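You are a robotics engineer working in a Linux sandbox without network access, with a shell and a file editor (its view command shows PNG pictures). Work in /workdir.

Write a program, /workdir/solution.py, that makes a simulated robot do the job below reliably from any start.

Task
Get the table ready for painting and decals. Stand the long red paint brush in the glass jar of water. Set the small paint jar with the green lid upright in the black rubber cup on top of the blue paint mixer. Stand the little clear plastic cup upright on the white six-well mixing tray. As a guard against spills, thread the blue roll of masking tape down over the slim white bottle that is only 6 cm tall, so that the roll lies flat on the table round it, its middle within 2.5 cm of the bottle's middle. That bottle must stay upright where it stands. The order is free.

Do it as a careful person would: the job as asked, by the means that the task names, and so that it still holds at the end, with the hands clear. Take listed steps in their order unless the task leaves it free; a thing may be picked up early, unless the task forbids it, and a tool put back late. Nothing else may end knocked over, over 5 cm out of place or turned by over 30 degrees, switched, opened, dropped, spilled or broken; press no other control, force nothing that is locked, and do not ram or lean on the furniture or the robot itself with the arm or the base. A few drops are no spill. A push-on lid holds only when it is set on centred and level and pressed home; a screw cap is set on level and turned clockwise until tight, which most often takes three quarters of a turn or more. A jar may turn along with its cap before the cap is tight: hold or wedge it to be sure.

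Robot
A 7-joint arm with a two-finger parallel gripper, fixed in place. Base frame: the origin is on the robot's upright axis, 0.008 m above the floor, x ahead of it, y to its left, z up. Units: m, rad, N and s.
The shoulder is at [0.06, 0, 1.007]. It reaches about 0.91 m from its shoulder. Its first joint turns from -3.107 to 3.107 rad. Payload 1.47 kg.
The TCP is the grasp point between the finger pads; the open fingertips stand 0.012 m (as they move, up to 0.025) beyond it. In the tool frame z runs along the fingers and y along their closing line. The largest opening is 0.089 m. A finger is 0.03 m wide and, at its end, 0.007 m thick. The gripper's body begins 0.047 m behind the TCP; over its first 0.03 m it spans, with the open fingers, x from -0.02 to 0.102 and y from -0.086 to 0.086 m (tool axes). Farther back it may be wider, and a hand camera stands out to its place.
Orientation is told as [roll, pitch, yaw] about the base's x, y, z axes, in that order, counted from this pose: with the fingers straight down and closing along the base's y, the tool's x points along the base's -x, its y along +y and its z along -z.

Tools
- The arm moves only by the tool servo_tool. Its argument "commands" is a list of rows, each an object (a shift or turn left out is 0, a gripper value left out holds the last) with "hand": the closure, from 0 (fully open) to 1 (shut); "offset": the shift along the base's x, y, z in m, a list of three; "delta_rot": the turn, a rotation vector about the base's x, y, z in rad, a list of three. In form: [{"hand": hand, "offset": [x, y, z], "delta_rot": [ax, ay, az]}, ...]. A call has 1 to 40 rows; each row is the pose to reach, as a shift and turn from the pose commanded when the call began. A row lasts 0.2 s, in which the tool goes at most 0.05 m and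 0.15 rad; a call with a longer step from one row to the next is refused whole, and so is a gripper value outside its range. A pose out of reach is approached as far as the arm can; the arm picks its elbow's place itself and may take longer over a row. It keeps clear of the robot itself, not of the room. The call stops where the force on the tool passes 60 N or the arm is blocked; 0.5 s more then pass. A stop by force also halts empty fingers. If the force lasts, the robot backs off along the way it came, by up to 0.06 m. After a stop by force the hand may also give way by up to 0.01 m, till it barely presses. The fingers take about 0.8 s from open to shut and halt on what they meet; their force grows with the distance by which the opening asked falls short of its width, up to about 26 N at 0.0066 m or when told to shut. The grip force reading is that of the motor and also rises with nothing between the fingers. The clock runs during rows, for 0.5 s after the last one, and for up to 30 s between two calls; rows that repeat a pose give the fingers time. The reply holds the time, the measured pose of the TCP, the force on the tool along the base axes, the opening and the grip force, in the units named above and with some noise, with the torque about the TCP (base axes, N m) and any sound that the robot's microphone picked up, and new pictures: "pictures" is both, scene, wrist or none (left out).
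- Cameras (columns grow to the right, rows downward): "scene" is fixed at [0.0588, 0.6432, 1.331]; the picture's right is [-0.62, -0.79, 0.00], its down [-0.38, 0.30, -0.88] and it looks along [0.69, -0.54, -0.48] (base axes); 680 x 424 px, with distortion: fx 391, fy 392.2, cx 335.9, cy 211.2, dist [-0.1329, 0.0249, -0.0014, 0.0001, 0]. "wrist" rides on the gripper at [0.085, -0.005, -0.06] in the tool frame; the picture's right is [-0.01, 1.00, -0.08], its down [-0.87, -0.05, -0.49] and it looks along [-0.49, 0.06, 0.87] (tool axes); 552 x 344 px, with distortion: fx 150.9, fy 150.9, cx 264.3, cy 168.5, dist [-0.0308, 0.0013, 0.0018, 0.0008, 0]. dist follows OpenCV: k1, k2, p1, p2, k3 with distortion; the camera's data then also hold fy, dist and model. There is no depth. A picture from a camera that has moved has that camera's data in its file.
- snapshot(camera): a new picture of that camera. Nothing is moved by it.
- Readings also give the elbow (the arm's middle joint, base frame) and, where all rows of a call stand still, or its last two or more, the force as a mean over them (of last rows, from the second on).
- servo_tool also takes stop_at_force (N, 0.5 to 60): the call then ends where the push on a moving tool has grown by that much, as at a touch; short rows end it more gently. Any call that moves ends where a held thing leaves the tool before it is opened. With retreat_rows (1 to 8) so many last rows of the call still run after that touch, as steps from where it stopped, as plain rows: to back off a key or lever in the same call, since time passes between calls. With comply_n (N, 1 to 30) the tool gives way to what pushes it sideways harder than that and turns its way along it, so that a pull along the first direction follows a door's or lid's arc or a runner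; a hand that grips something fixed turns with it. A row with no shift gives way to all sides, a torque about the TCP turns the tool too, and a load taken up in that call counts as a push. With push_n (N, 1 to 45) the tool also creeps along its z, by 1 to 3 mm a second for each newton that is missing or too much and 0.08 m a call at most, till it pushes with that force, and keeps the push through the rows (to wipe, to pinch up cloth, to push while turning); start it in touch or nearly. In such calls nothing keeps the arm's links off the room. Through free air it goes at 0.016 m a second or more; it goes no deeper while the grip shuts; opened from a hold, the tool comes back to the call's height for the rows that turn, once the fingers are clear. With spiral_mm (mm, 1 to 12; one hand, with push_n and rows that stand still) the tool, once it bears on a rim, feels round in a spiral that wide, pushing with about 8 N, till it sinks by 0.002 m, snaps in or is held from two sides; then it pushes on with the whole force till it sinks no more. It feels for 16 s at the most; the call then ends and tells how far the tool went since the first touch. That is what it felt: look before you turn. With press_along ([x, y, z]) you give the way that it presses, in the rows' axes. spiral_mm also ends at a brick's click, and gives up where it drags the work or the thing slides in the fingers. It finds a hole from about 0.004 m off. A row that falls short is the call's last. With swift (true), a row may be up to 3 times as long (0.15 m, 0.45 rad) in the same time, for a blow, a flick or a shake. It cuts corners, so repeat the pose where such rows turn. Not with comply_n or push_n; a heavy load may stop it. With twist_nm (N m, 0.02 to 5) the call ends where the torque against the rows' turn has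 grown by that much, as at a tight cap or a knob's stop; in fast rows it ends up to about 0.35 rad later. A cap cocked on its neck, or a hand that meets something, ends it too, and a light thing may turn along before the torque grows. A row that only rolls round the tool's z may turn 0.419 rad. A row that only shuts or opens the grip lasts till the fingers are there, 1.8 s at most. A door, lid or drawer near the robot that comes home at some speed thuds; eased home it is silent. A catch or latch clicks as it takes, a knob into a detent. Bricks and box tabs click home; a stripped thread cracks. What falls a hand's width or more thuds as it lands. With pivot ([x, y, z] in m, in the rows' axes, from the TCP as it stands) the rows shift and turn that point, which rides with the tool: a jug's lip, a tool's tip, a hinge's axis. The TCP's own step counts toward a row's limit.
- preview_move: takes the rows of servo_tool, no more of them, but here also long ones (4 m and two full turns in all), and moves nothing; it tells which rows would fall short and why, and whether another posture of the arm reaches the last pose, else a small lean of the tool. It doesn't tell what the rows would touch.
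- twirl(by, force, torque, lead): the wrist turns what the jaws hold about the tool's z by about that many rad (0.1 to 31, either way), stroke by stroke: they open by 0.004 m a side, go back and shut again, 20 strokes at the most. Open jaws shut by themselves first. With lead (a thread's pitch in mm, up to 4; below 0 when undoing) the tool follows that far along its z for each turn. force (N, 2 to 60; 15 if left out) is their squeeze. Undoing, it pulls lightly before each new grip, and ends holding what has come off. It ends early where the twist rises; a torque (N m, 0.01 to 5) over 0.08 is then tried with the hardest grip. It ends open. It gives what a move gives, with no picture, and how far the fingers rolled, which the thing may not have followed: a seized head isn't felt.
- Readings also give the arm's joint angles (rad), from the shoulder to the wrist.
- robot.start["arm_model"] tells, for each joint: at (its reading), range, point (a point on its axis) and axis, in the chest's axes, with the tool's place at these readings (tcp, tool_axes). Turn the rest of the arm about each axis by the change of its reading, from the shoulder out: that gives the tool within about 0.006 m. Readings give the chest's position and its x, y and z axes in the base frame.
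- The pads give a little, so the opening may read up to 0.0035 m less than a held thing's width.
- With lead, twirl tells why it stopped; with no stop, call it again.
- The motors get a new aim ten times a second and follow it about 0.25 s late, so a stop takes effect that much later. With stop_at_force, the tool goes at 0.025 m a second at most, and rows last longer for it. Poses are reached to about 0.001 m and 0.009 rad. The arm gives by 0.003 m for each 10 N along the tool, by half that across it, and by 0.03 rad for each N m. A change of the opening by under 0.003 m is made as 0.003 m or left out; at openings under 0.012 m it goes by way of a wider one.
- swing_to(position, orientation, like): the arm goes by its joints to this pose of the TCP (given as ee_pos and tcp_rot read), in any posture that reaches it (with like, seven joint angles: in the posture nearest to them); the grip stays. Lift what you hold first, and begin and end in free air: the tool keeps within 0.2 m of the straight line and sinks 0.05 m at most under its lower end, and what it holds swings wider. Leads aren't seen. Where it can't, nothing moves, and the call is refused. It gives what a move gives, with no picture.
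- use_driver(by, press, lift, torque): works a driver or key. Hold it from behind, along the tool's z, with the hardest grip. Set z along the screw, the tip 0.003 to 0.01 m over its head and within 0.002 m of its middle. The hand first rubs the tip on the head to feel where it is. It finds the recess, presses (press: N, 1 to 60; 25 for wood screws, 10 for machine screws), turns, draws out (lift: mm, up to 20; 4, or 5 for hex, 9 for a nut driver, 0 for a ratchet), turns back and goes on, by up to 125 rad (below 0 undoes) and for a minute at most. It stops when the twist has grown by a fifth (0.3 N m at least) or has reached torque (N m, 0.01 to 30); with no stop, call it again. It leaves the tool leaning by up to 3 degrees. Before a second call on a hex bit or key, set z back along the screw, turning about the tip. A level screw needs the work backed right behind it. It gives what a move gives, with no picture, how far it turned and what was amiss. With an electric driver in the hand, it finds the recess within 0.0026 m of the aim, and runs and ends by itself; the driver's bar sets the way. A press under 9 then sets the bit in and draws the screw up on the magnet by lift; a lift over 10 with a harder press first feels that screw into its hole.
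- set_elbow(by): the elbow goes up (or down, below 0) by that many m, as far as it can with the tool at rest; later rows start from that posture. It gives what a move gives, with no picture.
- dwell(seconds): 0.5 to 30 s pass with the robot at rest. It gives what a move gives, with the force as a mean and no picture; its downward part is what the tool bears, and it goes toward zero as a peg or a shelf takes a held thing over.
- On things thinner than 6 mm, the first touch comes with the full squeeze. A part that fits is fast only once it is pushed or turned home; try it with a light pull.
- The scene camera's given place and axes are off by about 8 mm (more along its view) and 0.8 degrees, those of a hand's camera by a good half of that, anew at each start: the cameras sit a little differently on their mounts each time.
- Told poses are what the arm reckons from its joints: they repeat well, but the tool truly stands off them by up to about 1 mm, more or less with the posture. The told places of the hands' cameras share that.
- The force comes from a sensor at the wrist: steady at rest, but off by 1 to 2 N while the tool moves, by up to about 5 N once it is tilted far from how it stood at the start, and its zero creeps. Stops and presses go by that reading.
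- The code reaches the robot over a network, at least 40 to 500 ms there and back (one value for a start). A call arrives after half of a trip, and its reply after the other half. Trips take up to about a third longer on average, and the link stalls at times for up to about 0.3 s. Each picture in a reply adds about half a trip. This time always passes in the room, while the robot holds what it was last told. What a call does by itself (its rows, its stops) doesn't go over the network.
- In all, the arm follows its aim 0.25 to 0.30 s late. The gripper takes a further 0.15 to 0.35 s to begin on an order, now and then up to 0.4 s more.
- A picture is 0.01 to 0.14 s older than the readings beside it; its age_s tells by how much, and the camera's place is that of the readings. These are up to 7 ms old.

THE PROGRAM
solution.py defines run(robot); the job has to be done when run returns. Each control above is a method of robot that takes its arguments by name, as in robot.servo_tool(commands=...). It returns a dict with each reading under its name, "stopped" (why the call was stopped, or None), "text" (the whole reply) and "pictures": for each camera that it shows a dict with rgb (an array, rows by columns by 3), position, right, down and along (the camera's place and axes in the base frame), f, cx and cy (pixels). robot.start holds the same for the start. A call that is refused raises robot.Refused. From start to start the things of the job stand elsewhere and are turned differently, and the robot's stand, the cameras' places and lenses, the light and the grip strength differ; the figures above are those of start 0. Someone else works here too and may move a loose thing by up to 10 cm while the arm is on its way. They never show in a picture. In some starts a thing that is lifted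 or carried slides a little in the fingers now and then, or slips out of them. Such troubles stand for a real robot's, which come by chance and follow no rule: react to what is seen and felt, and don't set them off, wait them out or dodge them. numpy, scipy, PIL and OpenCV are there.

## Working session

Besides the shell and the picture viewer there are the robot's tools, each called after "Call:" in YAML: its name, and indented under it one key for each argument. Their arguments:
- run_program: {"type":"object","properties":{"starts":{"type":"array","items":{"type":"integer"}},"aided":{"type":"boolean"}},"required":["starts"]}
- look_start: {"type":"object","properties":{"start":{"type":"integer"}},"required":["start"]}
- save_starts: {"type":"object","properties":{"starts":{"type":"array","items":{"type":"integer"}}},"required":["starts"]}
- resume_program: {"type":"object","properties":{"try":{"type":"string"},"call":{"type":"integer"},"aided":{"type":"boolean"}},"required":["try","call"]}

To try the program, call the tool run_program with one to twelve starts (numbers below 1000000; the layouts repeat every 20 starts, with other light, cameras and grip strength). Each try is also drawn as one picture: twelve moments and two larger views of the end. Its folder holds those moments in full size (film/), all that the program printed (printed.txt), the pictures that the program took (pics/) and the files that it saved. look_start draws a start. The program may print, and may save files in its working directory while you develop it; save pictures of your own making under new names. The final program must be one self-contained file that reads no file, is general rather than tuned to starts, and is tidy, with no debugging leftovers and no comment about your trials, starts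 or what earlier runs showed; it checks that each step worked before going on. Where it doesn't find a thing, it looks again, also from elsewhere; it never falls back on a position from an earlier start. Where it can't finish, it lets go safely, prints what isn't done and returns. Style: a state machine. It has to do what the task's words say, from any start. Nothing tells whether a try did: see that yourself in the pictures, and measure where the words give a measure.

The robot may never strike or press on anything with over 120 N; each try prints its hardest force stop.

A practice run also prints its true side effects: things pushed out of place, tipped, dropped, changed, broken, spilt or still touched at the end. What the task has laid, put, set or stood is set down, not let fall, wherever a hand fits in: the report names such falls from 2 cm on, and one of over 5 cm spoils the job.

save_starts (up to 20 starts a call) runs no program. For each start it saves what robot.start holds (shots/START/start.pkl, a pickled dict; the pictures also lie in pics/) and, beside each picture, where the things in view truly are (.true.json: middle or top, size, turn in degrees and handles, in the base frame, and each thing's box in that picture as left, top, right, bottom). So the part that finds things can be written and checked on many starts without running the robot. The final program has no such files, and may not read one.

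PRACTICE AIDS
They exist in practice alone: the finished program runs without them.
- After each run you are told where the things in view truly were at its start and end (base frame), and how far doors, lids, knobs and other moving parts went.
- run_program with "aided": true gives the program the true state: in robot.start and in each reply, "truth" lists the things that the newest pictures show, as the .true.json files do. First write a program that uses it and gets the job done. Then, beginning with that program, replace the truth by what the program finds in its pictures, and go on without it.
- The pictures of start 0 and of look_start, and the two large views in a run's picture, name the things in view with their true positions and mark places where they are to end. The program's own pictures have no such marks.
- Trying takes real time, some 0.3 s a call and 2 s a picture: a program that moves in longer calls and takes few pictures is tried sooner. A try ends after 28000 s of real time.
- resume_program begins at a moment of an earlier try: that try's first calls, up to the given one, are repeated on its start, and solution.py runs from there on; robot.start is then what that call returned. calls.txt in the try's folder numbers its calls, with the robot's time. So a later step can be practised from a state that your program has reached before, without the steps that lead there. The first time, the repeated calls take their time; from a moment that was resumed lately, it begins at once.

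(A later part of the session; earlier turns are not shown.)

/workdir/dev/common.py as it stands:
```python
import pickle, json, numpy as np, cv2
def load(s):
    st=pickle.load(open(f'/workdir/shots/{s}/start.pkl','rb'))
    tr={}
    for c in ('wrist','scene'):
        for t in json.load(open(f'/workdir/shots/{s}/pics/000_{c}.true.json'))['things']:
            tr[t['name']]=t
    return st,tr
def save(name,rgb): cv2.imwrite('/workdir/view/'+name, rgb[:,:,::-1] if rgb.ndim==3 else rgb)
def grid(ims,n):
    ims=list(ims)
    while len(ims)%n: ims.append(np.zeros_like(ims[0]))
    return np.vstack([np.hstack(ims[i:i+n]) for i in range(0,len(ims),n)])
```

View /workdir/view/s0.png

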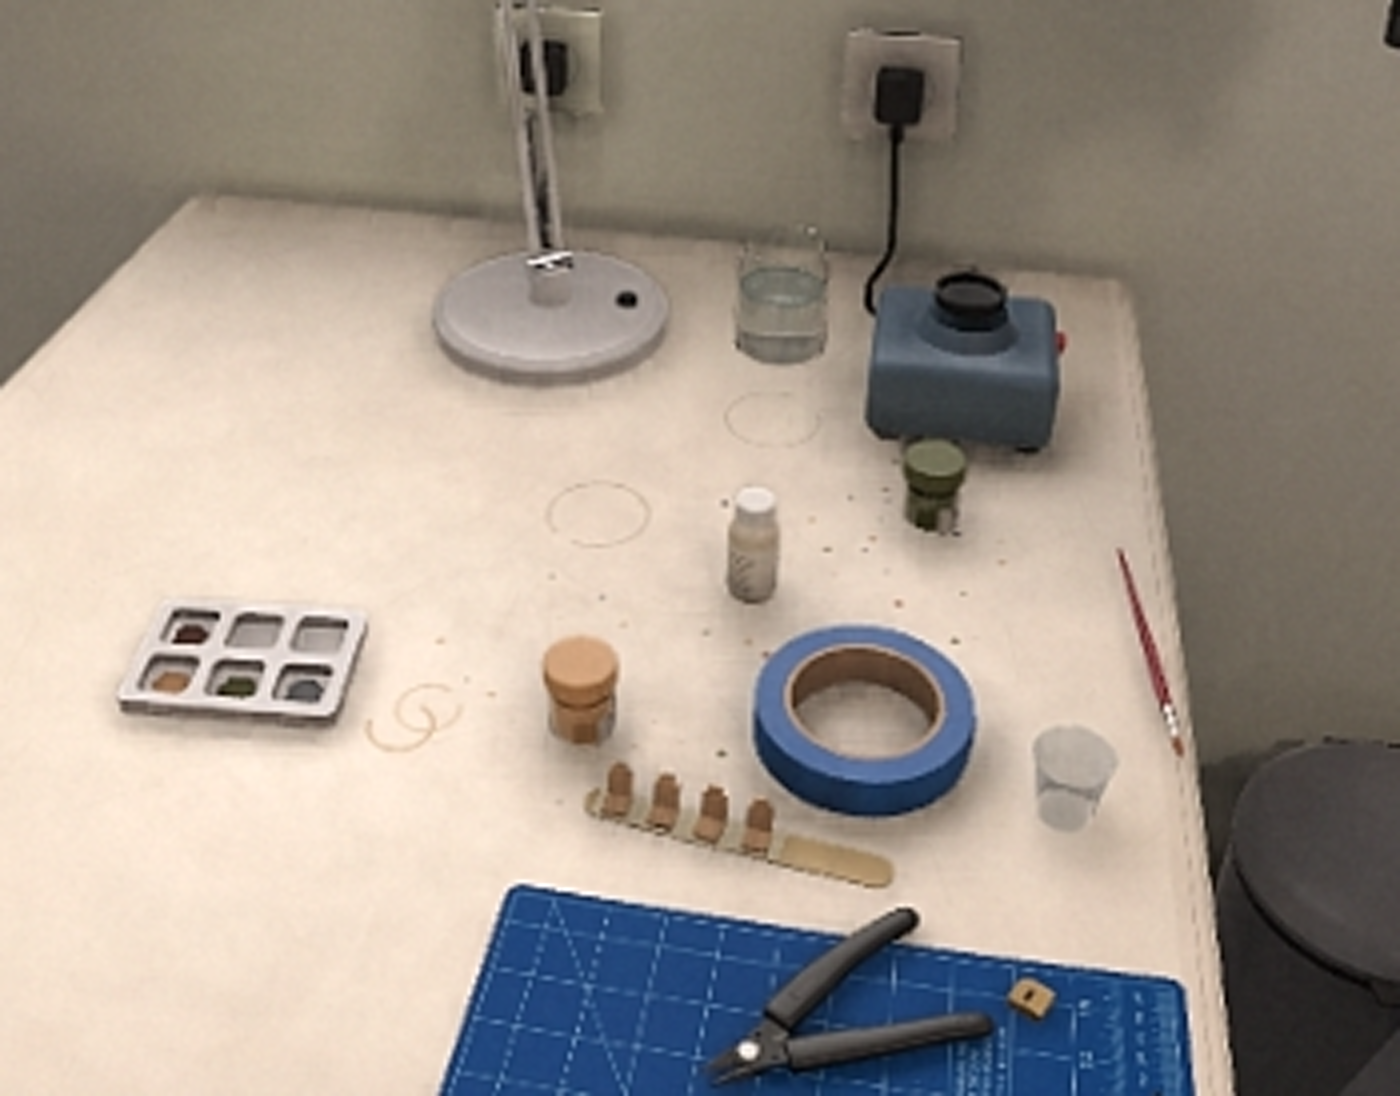

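View /workdir/view/sc0.png

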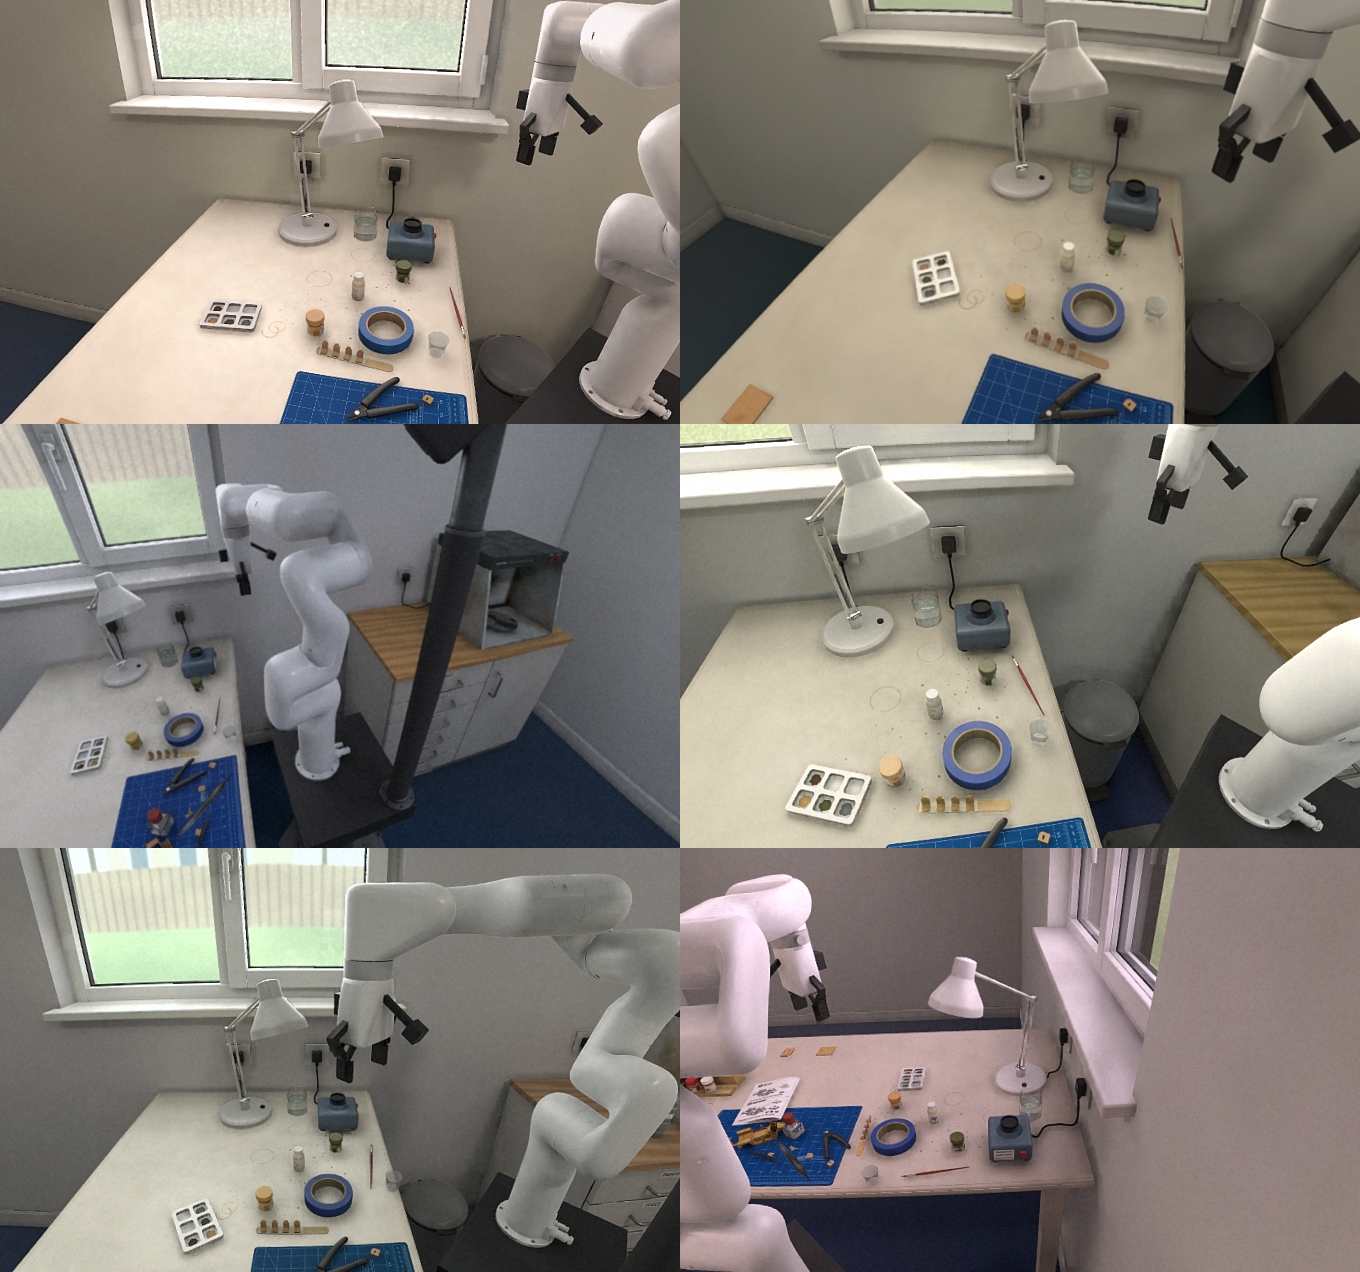

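View /workdir/view/sc6.png

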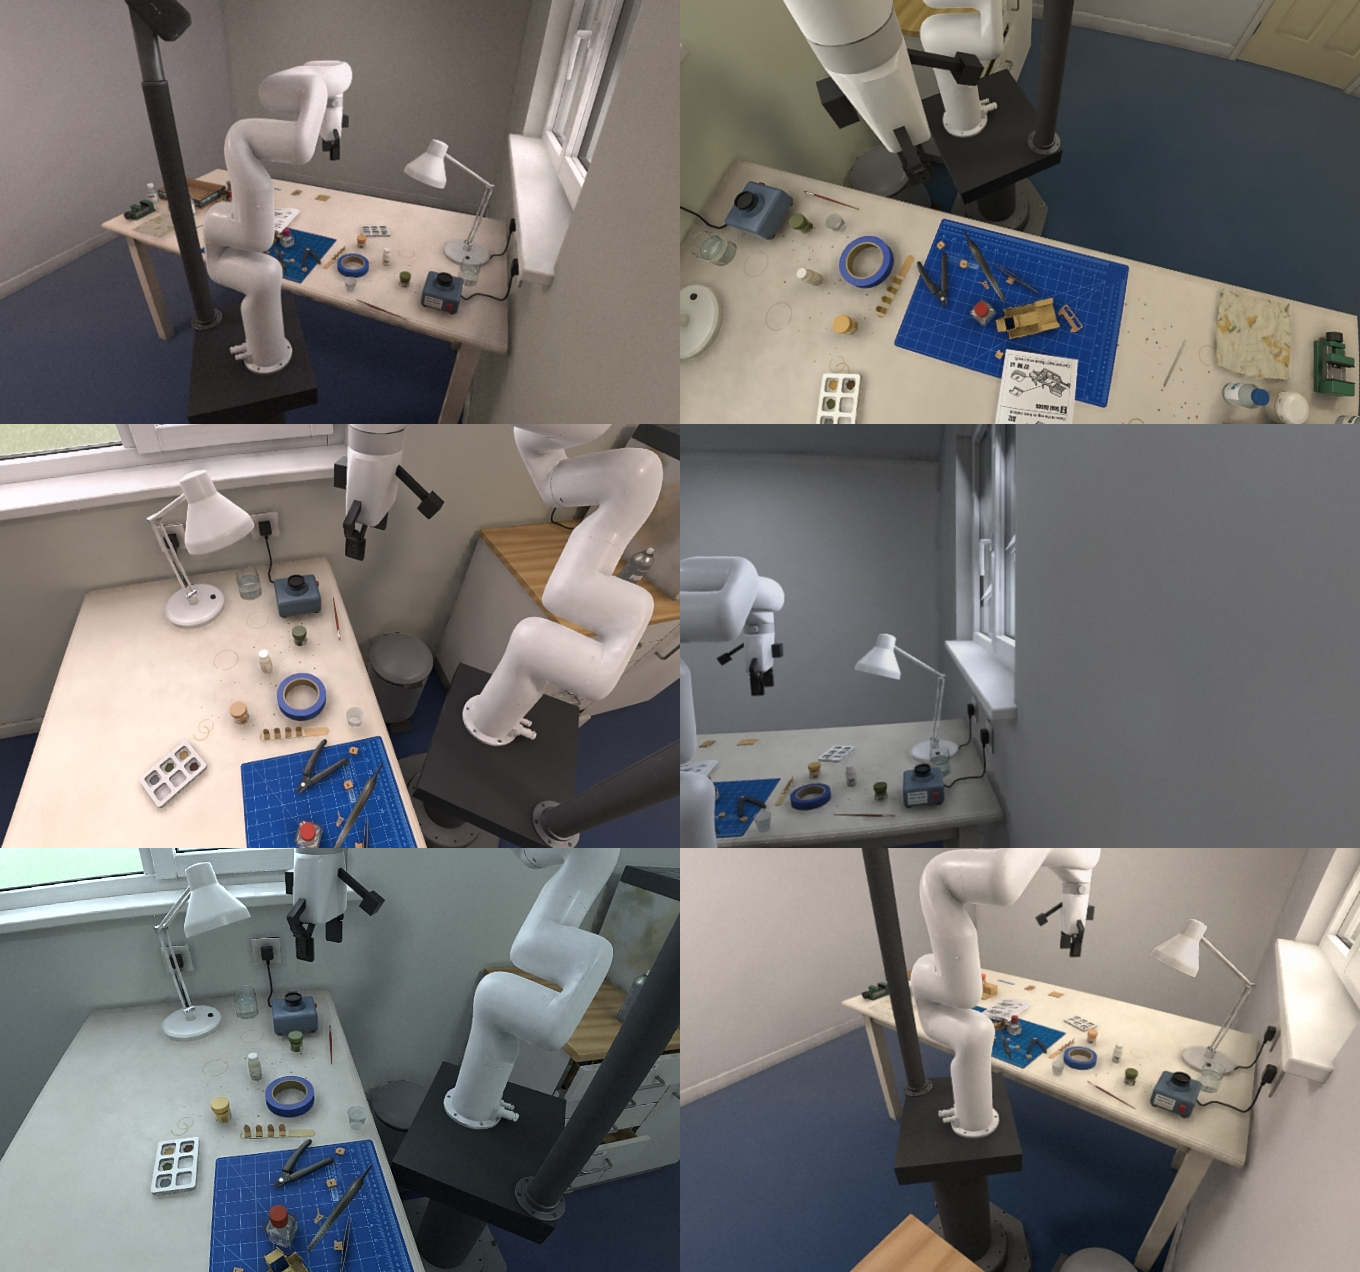

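View /workdir/view/sc12.png

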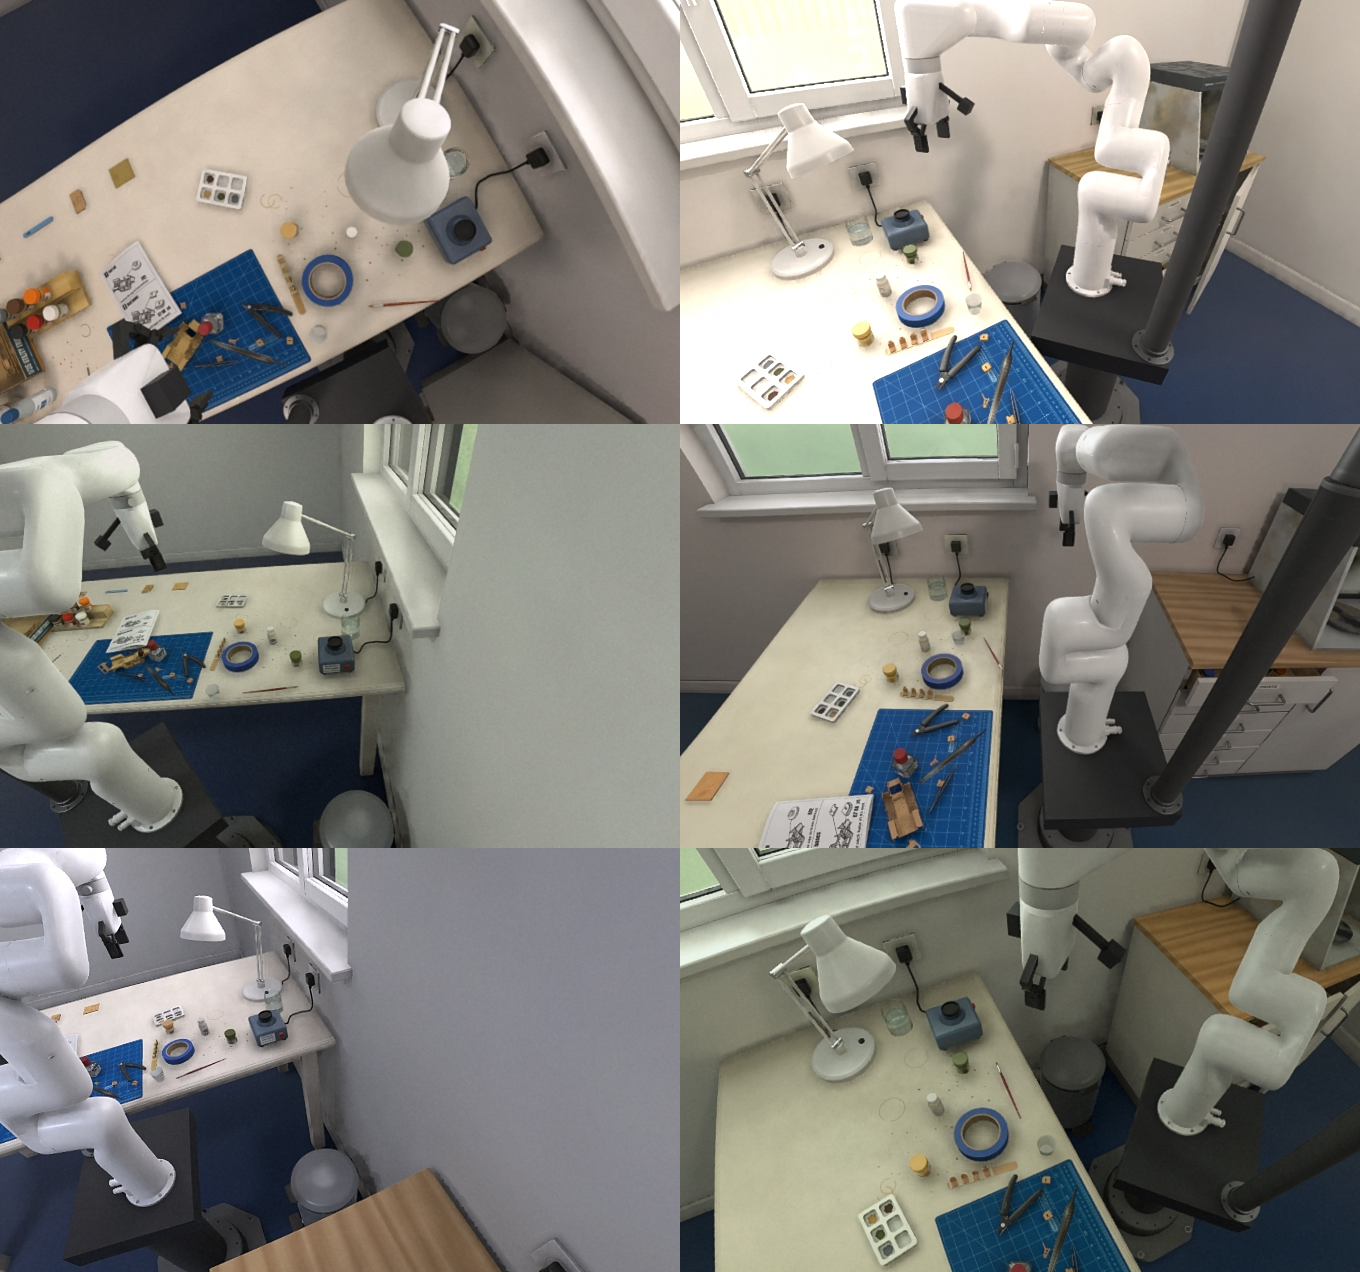

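```bash
cd /workdir/dev && python3 -c "
from common import *
D=[load(s) for s in range(20)]
seen={}
for s,(st,tr) in enumerate(D):
    m=tr['rubber cup of the mixer']; a=np.radians(m['yaw']); R=np.array([[np.cos(a),np.sin(a)],[-np.sin(a),np.cos(a)]])
    o=np.array(m['top'][:2]); z0=m['top'][2]-0.083
    def L(p): return np.round(R@(np.array(p[:2])-o),3).tolist()
    print(s,'base',L([0.06,0]),*[(n[:9],L(tr[n]['centre'])) for n in ['paint brush','rinsing jar','paint jar','mixing cup','six-well mixing tray','masking tape','decal solution bottle']], (tr['paint brush']['yaw']-m['yaw'])%360)
    for n,t in tr.items():
        if n not in seen and 'centre' in t: seen[n]=(L(t['centre']),round(t['centre'][2]-z0,3),t.get('size'),t.get('yaw',0)-m['yaw'])
for n,v in seen.items(): print(n,v)
save('wr.png',grid([D[s][0]['pictures']['wrist']['rgb'] for s in (1,2,5,7,9,11,12,18,19)],3)) if len({D[s][0]['pictures']['wrist']['rgb'].shape for s in range(20)})==1 else print([D[s][0]['pictures']['wrist']['rgb'].shape for s in range(20)])
"
```

```text
0 base [-0.379, -0.395] ('paint bru', [-0.221, -0.11]) ('rinsing j', [0.05, 0.126]) ('paint jar', [-0.125, 0.013]) ('mixing cu', [-0.343, -0.062]) ('six-well ', [-0.328, 0.362]) ('masking t', [-0.31, 0.039]) ('decal sol', [-0.21, 0.109]) 187.0
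1 base [-0.456, -0.415] ('paint bru', [-0.068, -0.111]) ('rinsing j', [0.071, 0.135]) ('paint jar', [-0.132, 0.024]) ('mixing cu', [-0.282, -0.068]) ('six-well ', [-0.32, 0.355]) ('masking t', [-0.31, 0.04]) ('decal sol', [-0.21, 0.11]) 188.0
2 base [-0.505, -0.328] ('paint bru', [-0.269, -0.059]) ('rinsing j', [0.071, 0.124]) ('paint jar', [-0.12, 0.003]) ('mixing cu', [-0.372, -0.098]) ('six-well ', [-0.331, 0.314]) ('masking t', [-0.31, 0.041]) ('decal sol', [-0.21, 0.111]) 173.0
3 base [-0.441, -0.436] ('paint bru', [-0.159, -0.076]) ('rinsing j', [0.068, 0.125]) ('paint jar', [-0.138, 0.003]) ('mixing cu', [-0.291, -0.072]) ('six-well ', [-0.348, 0.285]) ('masking t', [-0.311, 0.041]) ('decal sol', [-0.21, 0.111]) 12.0
4 base [-0.4, -0.392] ('paint bru', [-0.202, -0.076]) ('rinsing j', [0.059, 0.127]) ('paint jar', [-0.136, 0.013]) ('mixing cu', [-0.284, -0.115]) ('six-well ', [-0.387, 0.315]) ('masking t', [-0.31, 0.037]) ('decal sol', [-0.211, 0.109]) 351.0
5 base [-0.411, -0.399] ('paint bru', [-0.186, -0.079]) ('rinsing j', [0.067, 0.119]) ('paint jar', [-0.135, 0.001]) ('mixing cu', [-0.336, -0.099]) ('six-well ', [-0.304, 0.318]) ('masking t', [-0.31, 0.042]) ('decal sol', [-0.21, 0.111]) 188.0
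6 base [-0.382, -0.385] ('paint bru', [-0.158, -0.121]) ('rinsing j', [0.069, 0.125]) ('paint jar', [-0.122, 0.021]) ('mixing cu', [-0.275, -0.071]) ('six-well ', [-0.317, 0.307]) ('masking t', [-0.31, 0.039]) ('decal sol', [-0.21, 0.109]) 174.0
7 base [-0.381, -0.424] ('paint bru', [-0.142, -0.082]) ('rinsing j', [0.054, 0.121]) ('paint jar', [-0.119, 0.001]) ('mixing cu', [-0.203, -0.024]) ('six-well ', [-0.372, 0.327]) ('masking t', [-0.31, 0.04]) ('decal sol', [-0.209, 0.11]) 358.0
8 base [-0.451, -0.371] ('paint bru', [-0.083, -0.095]) ('rinsing j', [0.068, 0.13]) ('paint jar', [-0.142, 0.016]) ('mixing cu', [-0.394, -0.064]) ('six-well ', [-0.432, 0.323]) ('masking t', [-0.311, 0.039]) ('decal sol', [-0.211, 0.109]) 173.0
9 base [-0.399, -0.393] ('paint bru', [-0.153, -0.071]) ('rinsing j', [0.055, 0.126]) ('paint jar', [-0.117, 0.01]) ('mixing cu', [-0.393, -0.091]) ('six-well ', [-0.296, 0.341]) ('masking t', [-0.31, 0.037]) ('decal sol', [-0.211, 0.108]) 346.0
10 base [-0.378, -0.356] ('paint bru', [-0.11, -0.084]) ('rinsing j', [0.073, 0.134]) ('paint jar', [-0.118, 0.006]) ('mixing cu', [-0.393, -0.093]) ('six-well ', [-0.445, 0.259]) ('masking t', [-0.299, 0.035]) ('decal sol', [-0.211, 0.108]) 352.0
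11 base [-0.418, -0.369] ('paint bru', [-0.16, -0.076]) ('rinsing j', [0.072, 0.13]) ('paint jar', [-0.133, 0.014]) ('mixing cu', [-0.336, -0.068]) ('six-well ', [-0.426, 0.295]) ('masking t', [-0.31, 0.041]) ('decal sol', [-0.21, 0.111]) 167.0
12 base [-0.372, -0.389] ('paint bru', [-0.185, -0.092]) ('rinsing j', [0.059, 0.136]) ('paint jar', [-0.126, 0.023]) ('mixing cu', [-0.385, -0.053]) ('six-well ', [-0.433, 0.35]) ('masking t', [-0.31, 0.041]) ('decal sol', [-0.21, 0.111]) 155.0
13 base [-0.428, -0.371] ('paint bru', [-0.239, -0.098]) ('rinsing j', [0.053, 0.126]) ('paint jar', [-0.121, 0.017]) ('mixing cu', [-0.374, -0.059]) ('six-well ', [-0.328, 0.37]) ('masking t', [-0.304, 0.048]) ('decal sol', [-0.209, 0.111]) 164.0
14 base [-0.454, -0.412] ('paint bru', [-0.202, -0.102]) ('rinsing j', [0.058, 0.119]) ('paint jar', [-0.126, -0.0]) ('mixing cu', [-0.364, -0.112]) ('six-well ', [-0.399, 0.367]) ('masking t', [-0.31, 0.038]) ('decal sol', [-0.211, 0.108]) 3.0
15 base [-0.482, -0.336] ('paint bru', [-0.233, -0.098]) ('rinsing j', [0.064, 0.12]) ('paint jar', [-0.132, -0.004]) ('mixing cu', [-0.185, 0.009]) ('six-well ', [-0.42, 0.313]) ('masking t', [-0.31, 0.04]) ('decal sol', [-0.21, 0.11]) 205.0
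16 base [-0.43, -0.393] ('paint bru', [-0.247, -0.071]) ('rinsing j', [0.057, 0.127]) ('paint jar', [-0.331, 0.179]) ('mixing cu', [-0.377, -0.059]) ('six-well ', [-0.335, 0.285]) ('masking t', [-0.31, 0.038]) ('decal sol', [-0.21, 0.109]) 188.0
17 base [-0.436, -0.419] ('paint bru', [-0.221, -0.057]) ('rinsing j', [0.073, 0.133]) ('paint jar', [-0.123, 0.021]) ('mixing cu', [-0.397, -0.075]) ('six-well ', [-0.423, 0.277]) ('masking t', [-0.31, 0.038]) ('decal sol', [-0.211, 0.109]) 359.0
18 base [-0.415, -0.382] ('paint bru', [-0.194, -0.063]) ('rinsing j', [0.066, 0.129]) ('paint jar', [-0.121, 0.003]) ('mixing cu', [-0.327, -0.066]) ('six-well ', [-0.372, 0.341]) ('masking t', [-0.31, 0.04]) ('decal sol', [-0.209, 0.11]) 347.0
19 base [-0.397, -0.419] ('paint bru', [-0.338, -0.071]) ('rinsing j', [0.065, 0.134]) ('paint jar', [-0.136, -0.002]) ('mixing cu', [-0.194, 0.005]) ('six-well ', [-0.294, 0.305]) ('masking t', [-0.31, 0.04]) ('decal sol', [-0.211, 0.11]) 192.0
paint brush ([-0.221, -0.11], 0.003, [0.168, 0.006, 0.007], 187.0)
rinsing jar ([0.05, 0.126], 0.041, [0.064, 0.064, 0.082], -11.0)
paint jar ([-0.125, 0.013], 0.02, [0.034, 0.034, 0.041], -10.0)
mixing cup ([-0.343, -0.062], 0.019, [0.04, 0.038, 0.037], 117.0)
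six-well mixing tray ([-0.328, 0.362], 0.005, [0.116, 0.08, 0.01], -83.0)
masking tape ([-0.31, 0.039], 0.012, [0.109, 0.109, 0.024], 0.0)
decal solution bottle ([-0.21, 0.109], 0.03, [0.028, 0.028, 0.061], 0.0)
mixer cup ([0.0, 0.0], 0.082, None, 49.0)
jar lid ([-0.125, 0.013], 0.038, [0.037, 0.037, 0.012], -10.0)
paint mixer ([0.0, 0.0], 0.036, [0.11, 0.12, 0.073], 0.0)
paint mixer plug ([0.198, 0.06], 0.14, [0.036, 0.04, 0.043], -90.0)
bottle cap ([-0.21, 0.11], 0.058, [0.022, 0.022, 0.012], 0.0)
front seat base ([-0.456, -0.045], 0.005, [0.016, 0.014, 0.006], 62.0)
model seat ([-0.39, 0.082], 0.013, [0.016, 0.013, 0.021], 170.0)
seat painting stick ([-0.392, 0.069], 0.001, [0.15, 0.018, 0.002], 84.0)
mixer switch ([0.029, -0.061], 0.032, None, 40.0)
nipper handle ([-0.46, 0.037], 0.006, None, 45.0)
brush cap ([-0.599, 0.078], 0.039, [0.027, 0.027, 0.058], 64.0)
sprue nippers ([-0.492, 0.029], 0.006, [0.045, 0.117, 0.008], 0.0)
half-round file ([-0.564, -0.029], 0.005, [0.196, 0.018, 0.004], -44.0)
spare wheel carrier ([-0.578, 0.014], 0.003, [0.027, 0.018, 0.002], 0.0)
cement bottle ([-0.599, 0.078], 0.029, [0.041, 0.041, 0.053], 63.0)
desk lamp ([-0.027, 0.227], 0.228, [0.17, 0.374, 0.456], -50.0)
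```

```bash
cd /workdir/dev && cat >> common.py <<'E'
def things(s):
    out=[]
    for c in ('wrist','scene'):
        out+=json.load(open(f'/workdir/shots/{s}/pics/000_{c}.true.json'))['things']
    return out
def load(s):
    st=pickle.load(open(f'/workdir/shots/{s}/start.pkl','rb'))
    tr={}
    for t in things(s): tr.setdefault(t['name'],t)
    return st,tr
def proj(p,X):
    X=np.atleast_2d(X); R=np.array([p['right'],p['down'],p['along']]); c=(X-np.array(p['position']))@R.T
    x=c[:,0]/c[:,2]; y=c[:,1]/c[:,2]; k1,k2,p1,p2,k3=p['dist']; r=x*x+y*y; g=1+k1*r+k2*r*r+k3*r**3
    return np.c_[p['f']*(x*g+2*p1*x*y+p2*(r+2*x*x))+p['cx'],p['fy']*(y*g+p1*(r+2*y*y)+2*p2*x*y)+p['cy']]
def frame(tr):
    m=tr['rubber cup of the mixer']; a=np.radians(m['yaw'])
    R=np.array([[np.cos(a),-np.sin(a),0],[np.sin(a),np.cos(a),0],[0,0,1]]); o=np.array(m['top'])-[0,0,0.083]
    return R,o
def circ(c,r,n=40):
    a=np.linspace(0,2*np.pi,n); return np.array(c)+np.c_[r*np.cos(a),r*np.sin(a),0*a]
E
cat > lamp0.py <<'E'
from common import *
ims=[]
for s in range(20):
    st,tr=load(s); R,o=frame(tr); p=st['pictures']['scene']
    print(s,'tcp in table',np.round(R.T@(np.array(st['ee_pos'])-o),3),st['joint angles'], [ (t['centre'],t['size'],t['yaw']) for t in things(s) if t['name'] in('white work table',)][:1] and np.round(R.T@(np.array(tr['white work table'].get('top',tr['white work table'].get('centre')))-o),3) if 0 else '')
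    im=cv2.resize(p['rgb'],None,fx=2,fy=2,interpolation=cv2.INTER_CUBIC)
    def dr(P,c):
        uv=proj(p,np.array(P)@R.T+o); cv2.polylines(im,[np.int32((uv+.5)*2-.5)],False,c,1)
    dr(circ([-0.11,0.156,0.33],0.075),(255,0,0)); dr(circ([0.051,0.293,0.0],0.085),(0,0,255)); dr(circ([-0.10,0.166,0.456],0.025),(255,0,0))
    dr([[0.22,y,0] for y in np.linspace(-.13,.6,10)],(0,255,0));dr([[0.14,y,0.3] for y in np.linspace(-.13,.6,10)],(0,255,0))
    c=proj(p,np.array([[0,0.2,0.25]])@R.T+o)[0]*2
    ims.append(cv2.resize(cv2.getRectSubPix(im,(440,440),tuple(map(float,c))),(300,300),interpolation=cv2.INTER_AREA))
    if 'white work table' in tr and s<5: print(tr['white work table'], R.T@(np.array(tr['white work table'].get('top',tr['white work table'].get('centre')))-o))
save('a.png',grid(ims,5))
E
python3 lamp0.py
```

```text
0 tcp in table [-0.086 -0.233  0.327] [-1.487, -0.778, 0.75, 2.145, 0.497, 1.614, 2.265] 
1 tcp in table [-0.239 -0.125  0.325] [1.403, -0.771, -0.862, 2.032, -0.559, 1.658, -2.491] 
2 tcp in table [-0.114 -0.209  0.368] [-1.321, -0.213, -0.007, 1.798, -0.002, 1.557, 1.813] 
{'name': 'white work table', 'top': [0.528, 0.131, 0.762], 'size': [1.56, 0.48], 'yaw': -93.0} [-0.65984656  0.13264809  0.        ]
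3 tcp in table [-0.041 -0.351  0.319] [-0.749, -0.241, 0.225, 1.948, 0.054, 1.428, 2.601] 
4 tcp in table [-0.338 -0.018  0.345] [0.855, -0.337, -0.188, 2.002, -0.063, 1.471, -2.459] 
{'name': 'white work table', 'top': [0.241, 0.551, 0.752], 'size': [1.56, 0.48], 'yaw': -45.0} [-0.66114484  0.1251579   0.        ]
5 tcp in table [-0.443  0.085  0.374] [0.71, 0.065, 0.058, 1.456, -0.003, 1.621, -2.374] 
6 tcp in table [-0.427  0.111  0.387] [0.888, 0.11, 0.082, 1.398, -0.009, 1.634, -2.171] 
7 tcp in table [-0.495 -0.056  0.384] [1.138, -0.281, 0.002, 1.815, 0.0, 1.606, -2.002] 
8 tcp in table [-0.25  -0.102  0.38 ] [1.426, -0.866, -0.775, 1.955, -0.585, 1.836, -2.45] 
9 tcp in table [-0.427  0.091  0.32 ] [1.534, 0.023, 0.009, 1.693, -0.003, 1.424, -1.602] 
10 tcp in table [-0.266 -0.04   0.334] [1.199, -0.642, -0.614, 2.149, -0.353, 1.543, -2.445] 
11 tcp in table [-0.404  0.079  0.344] [0.766, -0.099, 0.005, 1.768, 0.0, 1.473, -2.37] 
12 tcp in table [-0.486  0.062  0.35 ] [1.819, -0.031, 0.017, 1.655, 0.0, 1.518, -1.306] 
13 tcp in table [-0.146 -0.088  0.341] [1.457, -0.644, -0.976, 1.899, -0.524, 1.63, -2.588] 
14 tcp in table [-0.475  0.083  0.354] [0.93, 0.073, 0.003, 1.552, 0.0, 1.517, -2.21] 
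15 tcp in table [-0.058 -0.308  0.306] [-1.487, -0.185, -0.016, 1.939, -0.003, 1.388, 1.641] 
16 tcp in table [-0.349  0.09   0.382] [1.461, 0.091, 0.033, 1.401, -0.003, 1.651, -1.649] 
17 tcp in table [-0.265 -0.133  0.346] [1.417, -0.737, -0.714, 2.03, -0.459, 1.696, -2.356] 
18 tcp in table [-0.107 -0.25   0.326] [1.218, -0.628, -0.6, 2.147, -0.337, 1.536, -2.416] 
19 tcp in table [-0.171 -0.177  0.317] [1.415, -1.061, -0.82, 2.117, -0.721, 1.829, -2.426] 
```

View /workdir/view/a.png

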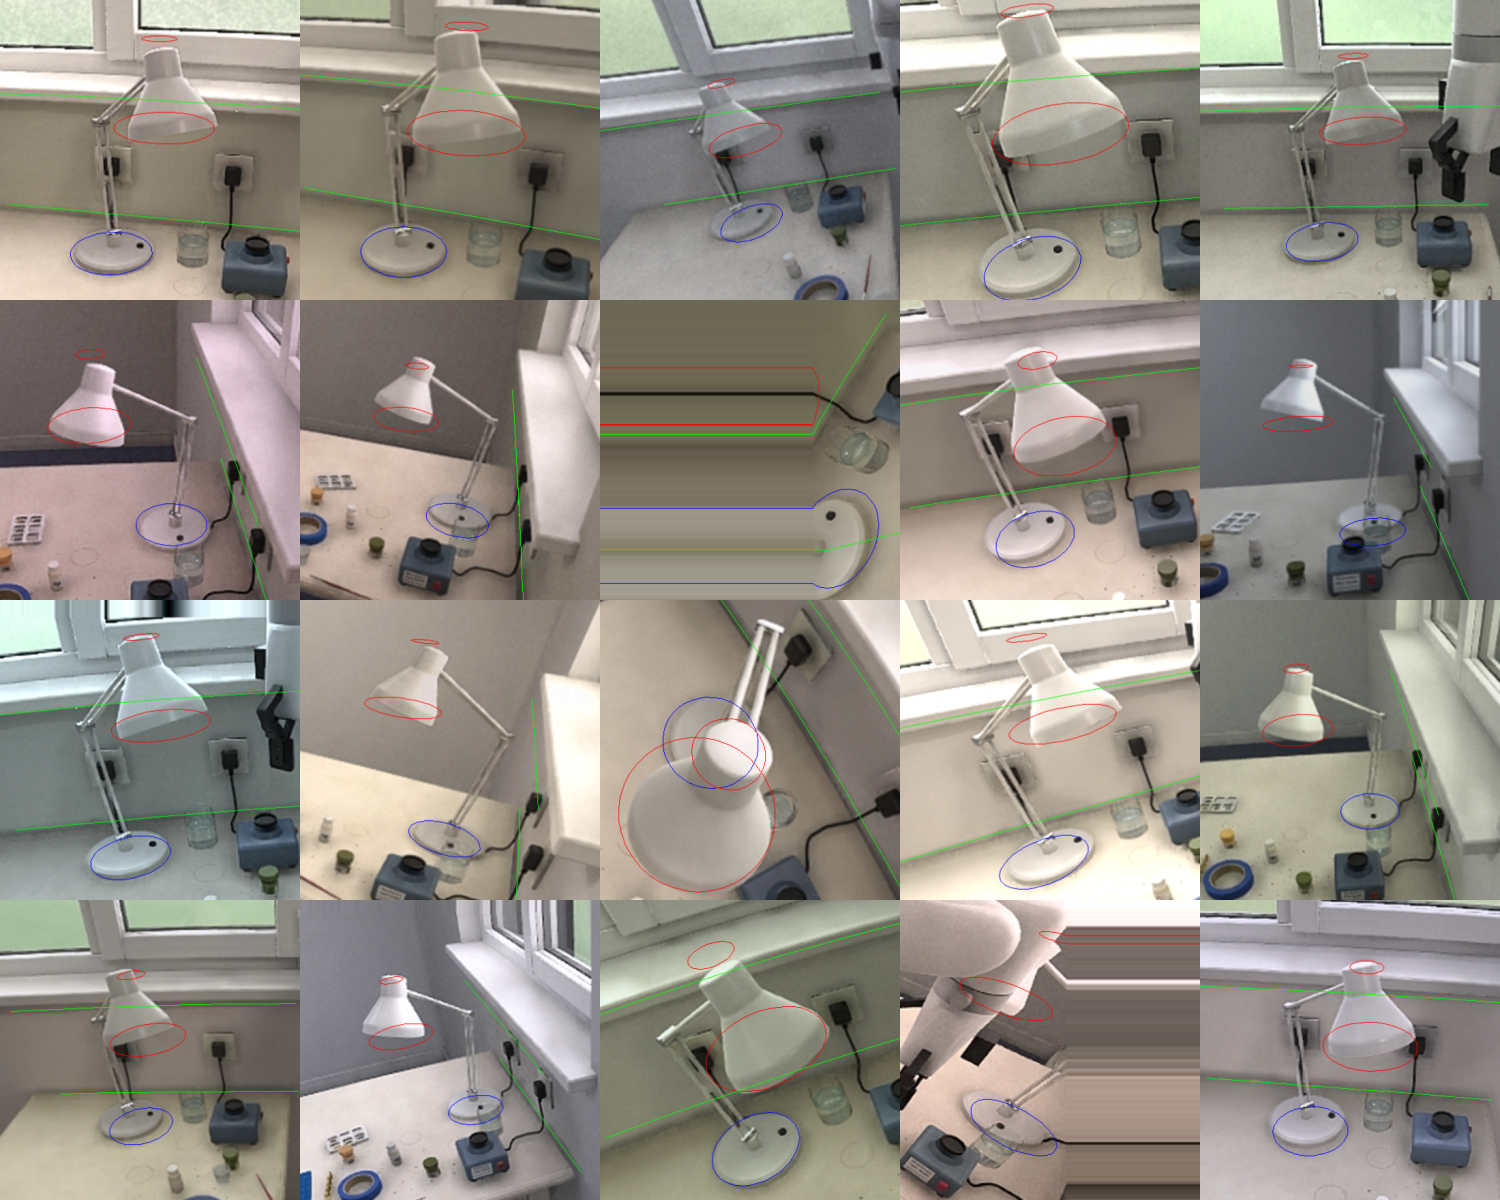

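```bash
cd /workdir && cat > dev/motion.py <<'E'
import numpy as np, cv2
from scipy.spatial.transform import Rotation as Rot

UP = np.array([0.0, 0.0, 1.0])
SHOULDER = np.array([0.06, 0.0])
TOOL_ZERO = np.diag([-1.0, 1.0, -1.0])
CAMERA_OUT = np.diag([1.0, -1.0, -1.0])
FULL_OPENING = 0.089

def turn(v): return Rot.from_rotvec(v).as_matrix()
def heading(a): return np.array([np.cos(a), np.sin(a), 0.0])
def azimuth(p): return np.arctan2(p[1] - SHOULDER[1], p[0] - SHOULDER[0])
def radius(p): return np.hypot(p[1] - SHOULDER[1], p[0] - SHOULDER[0])
def polar(a, r, z): return np.array([SHOULDER[0] + r*np.cos(a), SHOULDER[1] + r*np.sin(a), z])
def wrap(a): return (a + np.pi) % (2*np.pi) - np.pi
def attitude(direction, lean=0.0, spin=0.0):
    return turn(UP*direction) @ turn([0, -lean, 0]) @ turn(UP*spin) @ CAMERA_OUT
def tip_length(w): return np.sqrt(0.055**2 - (0.0355 - (FULL_OPENING - w)/2)**2) - 0.030

def chart(p, R):
    L = turn(-UP*azimuth(p)) @ R @ CAMERA_OUT
    ax = np.cross(UP, L[:, 2]); s = np.linalg.norm(ax)
    swing = ax * (np.arctan2(s, L[2, 2]) / s if s > 1e-9 else 0.0)
    T = turn(-swing) @ L
    return np.r_[p, swing[:2], np.arctan2(T[1, 0], T[0, 0])]
def unchart(q):
    return q[:3], turn(UP*azimuth(q)) @ turn([q[3], q[4], 0]) @ turn(UP*q[5]) @ CAMERA_OUT

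class Arm:
    def __init__(self, robot):
        self.robot = robot; self.take(robot.start); self.truth = {}; self.note(robot.start)
    def take(self, r):
        self.r = r; self.p = np.array(r['ee_pos']); self.R = Rot.from_euler('xyz', r['tcp_rot']).as_matrix() @ TOOL_ZERO
        return r
    def note(self, r):
        seen = set()
        for t in r.get('truth') or []:
            if t['name'] not in seen: self.truth[t['name']] = t
            seen.add(t['name'])
    def move(self, *poses, speed=0.2, spin=0.65, opening=None, tag='', **kw):
        q = chart(self.p, self.R); path = []
        for p, R in poses:
            g = chart(np.array(p, float), R)
            S = [unchart(q + (g - q)*t) for t in np.linspace(0, 1, 9)]
            ang = 8*max(Rot.from_matrix(b[1] @ a[1].T).magnitude() for a, b in zip(S, S[1:]))
            n = int(np.ceil(max(np.linalg.norm(g[:3] - q[:3])/(0.2*speed), ang/(0.2*spin), 1)))
            path += [unchart(q + (g - q)*(i + 1)/n) for i in range(n)]; q = g
        while path:
            part, path = path[:20], path[20:]
            rows = [{'offset': (p - self.p).tolist(), 'delta_rot': Rot.from_matrix(R @ self.R.T).as_rotvec().tolist()} for p, R in part]
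            if opening is not None: rows[0]['hand'] = float(np.clip(1 - opening/FULL_OPENING, 0, 1))
            k = dict(kw)
            if path: k.pop('pictures', None)
            r = self.take(self.robot.servo_tool(commands=rows, **k))
            if r['stopped']: break
        self.note(r)
        print(f"{tag:10s} t={r['t']:.1f} err={np.round((self.p-poses[-1][0])*1000,1)} rot={Rot.from_matrix(self.R@poses[-1][1].T).magnitude():.3f} F={r['ft_force']} w={r['width']} g={r['grip_force']} q={np.round(r['joint angles'],2).tolist()}", r['stopped'] or '', r.get('sound') or '')
        return r
    def grip(self, w, rows=3, **kw):
        r = self.take(self.robot.servo_tool(commands=[{'hand': float(np.clip(1 - w/FULL_OPENING, 0, 1))}]*rows, **kw)); self.note(r)
        print(f"grip {w:.4f} t={r['t']:.1f} F={r['ft_force']} w={r['width']} g={r['grip_force']}", r['stopped'] or '')
        return r
E
cat dev/motion.py > solution.py; cat >> solution.py <<'E'

def run(robot):
    a = Arm(robot); T = a.truth
    C = lambda n: np.array(T[n].get('centre', T[n].get('top')))
    z0 = T['masking tape']['foot_top_z'][0]
    at = lambda p, h: np.array([p[0], p[1], z0 + h])
    az = azimuth(a.p)
    a.move((polar(az, 0.36, 1.06), attitude(az, 0.0)), tag='spin')
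    am, ab, aT = azimuth(C('rubber cup of the mixer')), azimuth(C('decal solution bottle')), azimuth(C('masking tape'))
    for z in (am, aT, aT + 0.4):
        r = a.move((polar(z, 0.38, 0.98), attitude(z, 0.75)), pictures='both', tag='survey')
    print(r['text']); print(r.keys())
    for n, h, lean, back in (('six-well mixing tray', 0.10, 0.25, 0.02), ('decal solution bottle', 0.12, 0.4, 0.04), ('masking tape', 0.10, 0.25, 0.02), ('mixing cup', 0.10, 0.25, 0.02), ('paint brush', 0.12, 0.25, 0.02),
                    ('paint jar', 0.12, 0.3, 0.02), ('rubber cup of the mixer', 0.16, 0.3, 0.02), ('rinsing jar', 0.16, 1.0, 0.04)):
        p = C(n); z = azimuth(p)
        a.move((at(p, h) - back*heading(z), attitude(z, lean)), pictures='both' if n in ('rinsing jar', 'paint jar', 'rubber cup of the mixer') else 'wrist', tag=n[:10])
    a.move((polar(am, 0.38, 0.98), attitude(am, 0.75)), tag='back')
    for w in (0.06, 0.04, 0.036, 0.033, 0.02, 0.0):
        a.grip(w, pictures='wrist' if w in (0.04, 0.0) else 'none')
E
```

```text
(no output)
```

Call:
run_program:
  starts: [0]
  aided: true

```text
start 0: the program ran to its end; ended at 44 s after 20 calls; force stops 0; side effects: none; picture: runs/002_start0/film.png
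truly, at the start (base frame, m): paint brush middle [0.379, 0.068, 0.755], turned 138.0 degrees; rinsing jar middle [0.735, 0.018, 0.793], turned -60.0 degrees; paint jar middle [0.535, 0.076, 0.772], turned -59.0 degrees; rubber cup of the mixer top [0.607, -0.027, 0.835], turned -49.0 degrees; mixing cup middle [0.335, 0.191, 0.771], turned 68.0 degrees; six-well mixing tray middle [0.665, 0.458, 0.757], turned -132.0 degrees; masking tape middle [0.433, 0.232, 0.764], turned -49.0 degrees; decal solution bottle middle [0.551, 0.203, 0.782], turned -49.0 degrees; mixer cup middle [0.607, -0.027, 0.834], slid to -0.0 (shut 0.0, open 0.004); jar lid middle [0.535, 0.076, 0.79], turned -59.0 degrees; paint mixer middle [0.607, -0.027, 0.788], turned -49.0 degrees; paint mixer plug middle [0.782, -0.137, 0.892], turned -139.0 degrees
truly, at the end (base frame, m): paint brush middle [0.379, 0.068, 0.755], turned 138.0 degrees; rinsing jar middle [0.735, 0.018, 0.793], turned -60.0 degrees; paint jar middle [0.535, 0.076, 0.772], turned -59.0 degrees; rubber cup of the mixer top [0.607, -0.027, 0.835], turned -49.0 degrees; mixing cup middle [0.335, 0.191, 0.771], turned 68.0 degrees; six-well mixing tray middle [0.665, 0.458, 0.757], turned -132.0 degrees; masking tape middle [0.433, 0.232, 0.764], turned -49.0 degrees; decal solution bottle middle [0.551, 0.203, 0.782], turned -49.0 degrees; mixer cup middle [0.607, -0.027, 0.834], slid to -0.0 (shut 0.0, open 0.004); jar lid middle [0.535, 0.076, 0.79], turned -59.0 degrees; mixer switch middle [0.58, -0.09, 0.784], turned to -14.0 degrees (shut -14.0, open 14.0); paint mixer middle [0.607, -0.027, 0.788], turned -49.0 degrees; bottle cap middle [0.551, 0.203, 0.81], turned -49.0 degrees; paint mixer plug middle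 [0.782, -0.137, 0.892], turned -139.0 degrees; paint mixer cord middle [0.74, -0.098, 0.781]; model seat middle [0.413, 0.319, 0.765], turned 127.0 degrees
truly, parts that move: mixer cup slides from 0 (shut) to 4 (open) mm: -0 at the start, -0 to -0 on the way, -0 at the end; mixer switch turns from -14 (shut) to 14 (open) degrees: -14 at the start, -14 to -14 on the way, -14 at the end; nipper handle turns from 0 (shut) to 19 (open) degrees: -0 at the start, -0 to -0 on the way, -0 at the end; desk lamp switch slides from 0 (shut) to 2 (open) mm: -0 at the start, -0 to -0 on the way, -0 at the end
.2, -2.2, -1.4] w=0.0887 g=0.1 q=[-0.15, -0.76, 0.19, 2.97, 0.36, 0.18, -0.23]  
survey     t=10.4 err=[ 0.4 -0.3 -0.1] rot=0.007 F=[1.1, -4.1, -0.3] w=0.0887 g=0.1 q=[0.43, -0.75, 0.23, 2.96, 0.49, 0.2, -0.35]  
survey     t=12.1 err=[-0.8  0.3  0.5] rot=0.007 F=[1.7, -3.2, 0.3] w=0.0887 g=0.1 q=[0.79, -0.76, 0.29, 2.96, 0.56, 0.2, -0.37]  
t: 12.1
ee_pos: [0.2782, 0.3108, 0.9805]
tcp_rot: [0.009, 0.751, -2.182]
ft_force: [1.7, -3.2, 0.3]
moment: [0.33, 0.2, 0.33]
width: 0.0887
grip_force: 0.1
joint angles: [0.794, -0.764, 0.291, 2.958, 0.555, 0.201, -0.374]
elbow: [-0.0671, -0.1081, 1.253]
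joints allow a turn about the tool's z of: [3.84, -3.84]
chest position: [-0.0, -0.0001, 1.0072]
chest axes: [[1.0, 0.0, 0.0], [0.0, 1.0, 0.0], [0.0, 0.0, 1.0]]
dict_keys(['stopped', 'text', 't', 'ee_pos', 'tcp_rot', 'ft_force', 'moment', 'width', 'grip_force', 'joint angles', 'elbow', "joints allow a turn about the tool's z of", 'chest position', 'chest axes', 'truth', 'pictures'])
six-well m t=16.0 err=[ 0.9 -0.6  0.9] rot=0.008 F=[0.5, -1.0, 0.3] w=0.0887 g=0.0 q=[0.46, 0.92, 0.31, 1.11, -0.3, 0.9, 0.13]  
decal solu t=19.2 err=[-0.2  0.8 -1.8] rot=0.006 F=[0.4, -1.1, -0.6] w=0.0887 g=0.1 q=[0.04, 0.03, 0.35, 2.48, -0.04, 0.22, 0.04]  
masking ta t=20.6 err=[-0.3 -0.3  0.9] rot=0.003 F=[0.5, -1.0, 0.2] w=0.0887 g=0.1 q=[0.15, -0.12, 0.42, 2.62, 0.12, 0.38, -0.09]  
mixing cup t=22.0 err=[ 0.1  0.3 -0.6] rot=0.005 F=[0.3, -0.4, 0.5] w=0.0887 g=0.1 q=[0.34, -0.52, 0.35, 2.96, 0.36, 0.45, -0.24]  
paint brus t=23.6 err=[0.6 0.3 1.2] rot=0.010 F=[-0.2, 0.8, -0.2] w=0.0887 g=0.0 q=[0.03, -0.63, 0.22, 2.95, 0.24, 0.57, -0.17]  
paint jar  t=26.0 err=[-0.9 -0.2 -0.4] rot=0.005 F=[-0.1, -0.9, -0.3] w=0.0887 g=0.1 q=[-0.12, -0.05, 0.29, 2.51, 0.02, 0.38, -0.01]  
rubber cup t=27.7 err=[-0.4 -0.7 -0.1] rot=0.004 F=[-0.4, -0.6, -0.4] w=0.0887 g=0.0 q=[-0.22, 0.08, 0.18, 2.22, -0.02, 0.54, 0.02]  
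rinsing ja t=30.5 err=[ 0.7 -0.6 -0.2] rot=0.006 F=[0.6, -2.6, -1.3] w=0.0887 g=0.1 q=[0.22, 0.42, -0.24, 2.26, -0.13, -0.55, 0.18]  
back       t=33.6 err=[0.8 1.2 0.3] rot=0.007 F=[0.2, -2.3, -1.2] w=0.0887 g=0.0 q=[-0.16, -0.75, 0.21, 2.96, 0.43, 0.19, -0.29]  
grip 0.0600 t=35.6 F=[0.1, -2.2, -1.3] w=0.06 g=0.0 
grip 0.0400 t=37.3 F=[0.1, -1.9, -1.1] w=0.0401 g=0.1 
grip 0.0360 t=39.1 F=[0.0, -2.2, -1.3] w=0.0359 g=0.1 
grip 0.0330 t=40.4 F=[0.1, -2.1, -1.1] w=0.0329 g=0.0 
grip 0.0200 t=42.1 F=[0.0, -2.3, -1.3] w=0.0199 g=0.1 
grip 0.0000 t=44.1 F=[0.0, -2.2, -1.4] w=0.0 g=21.1
```

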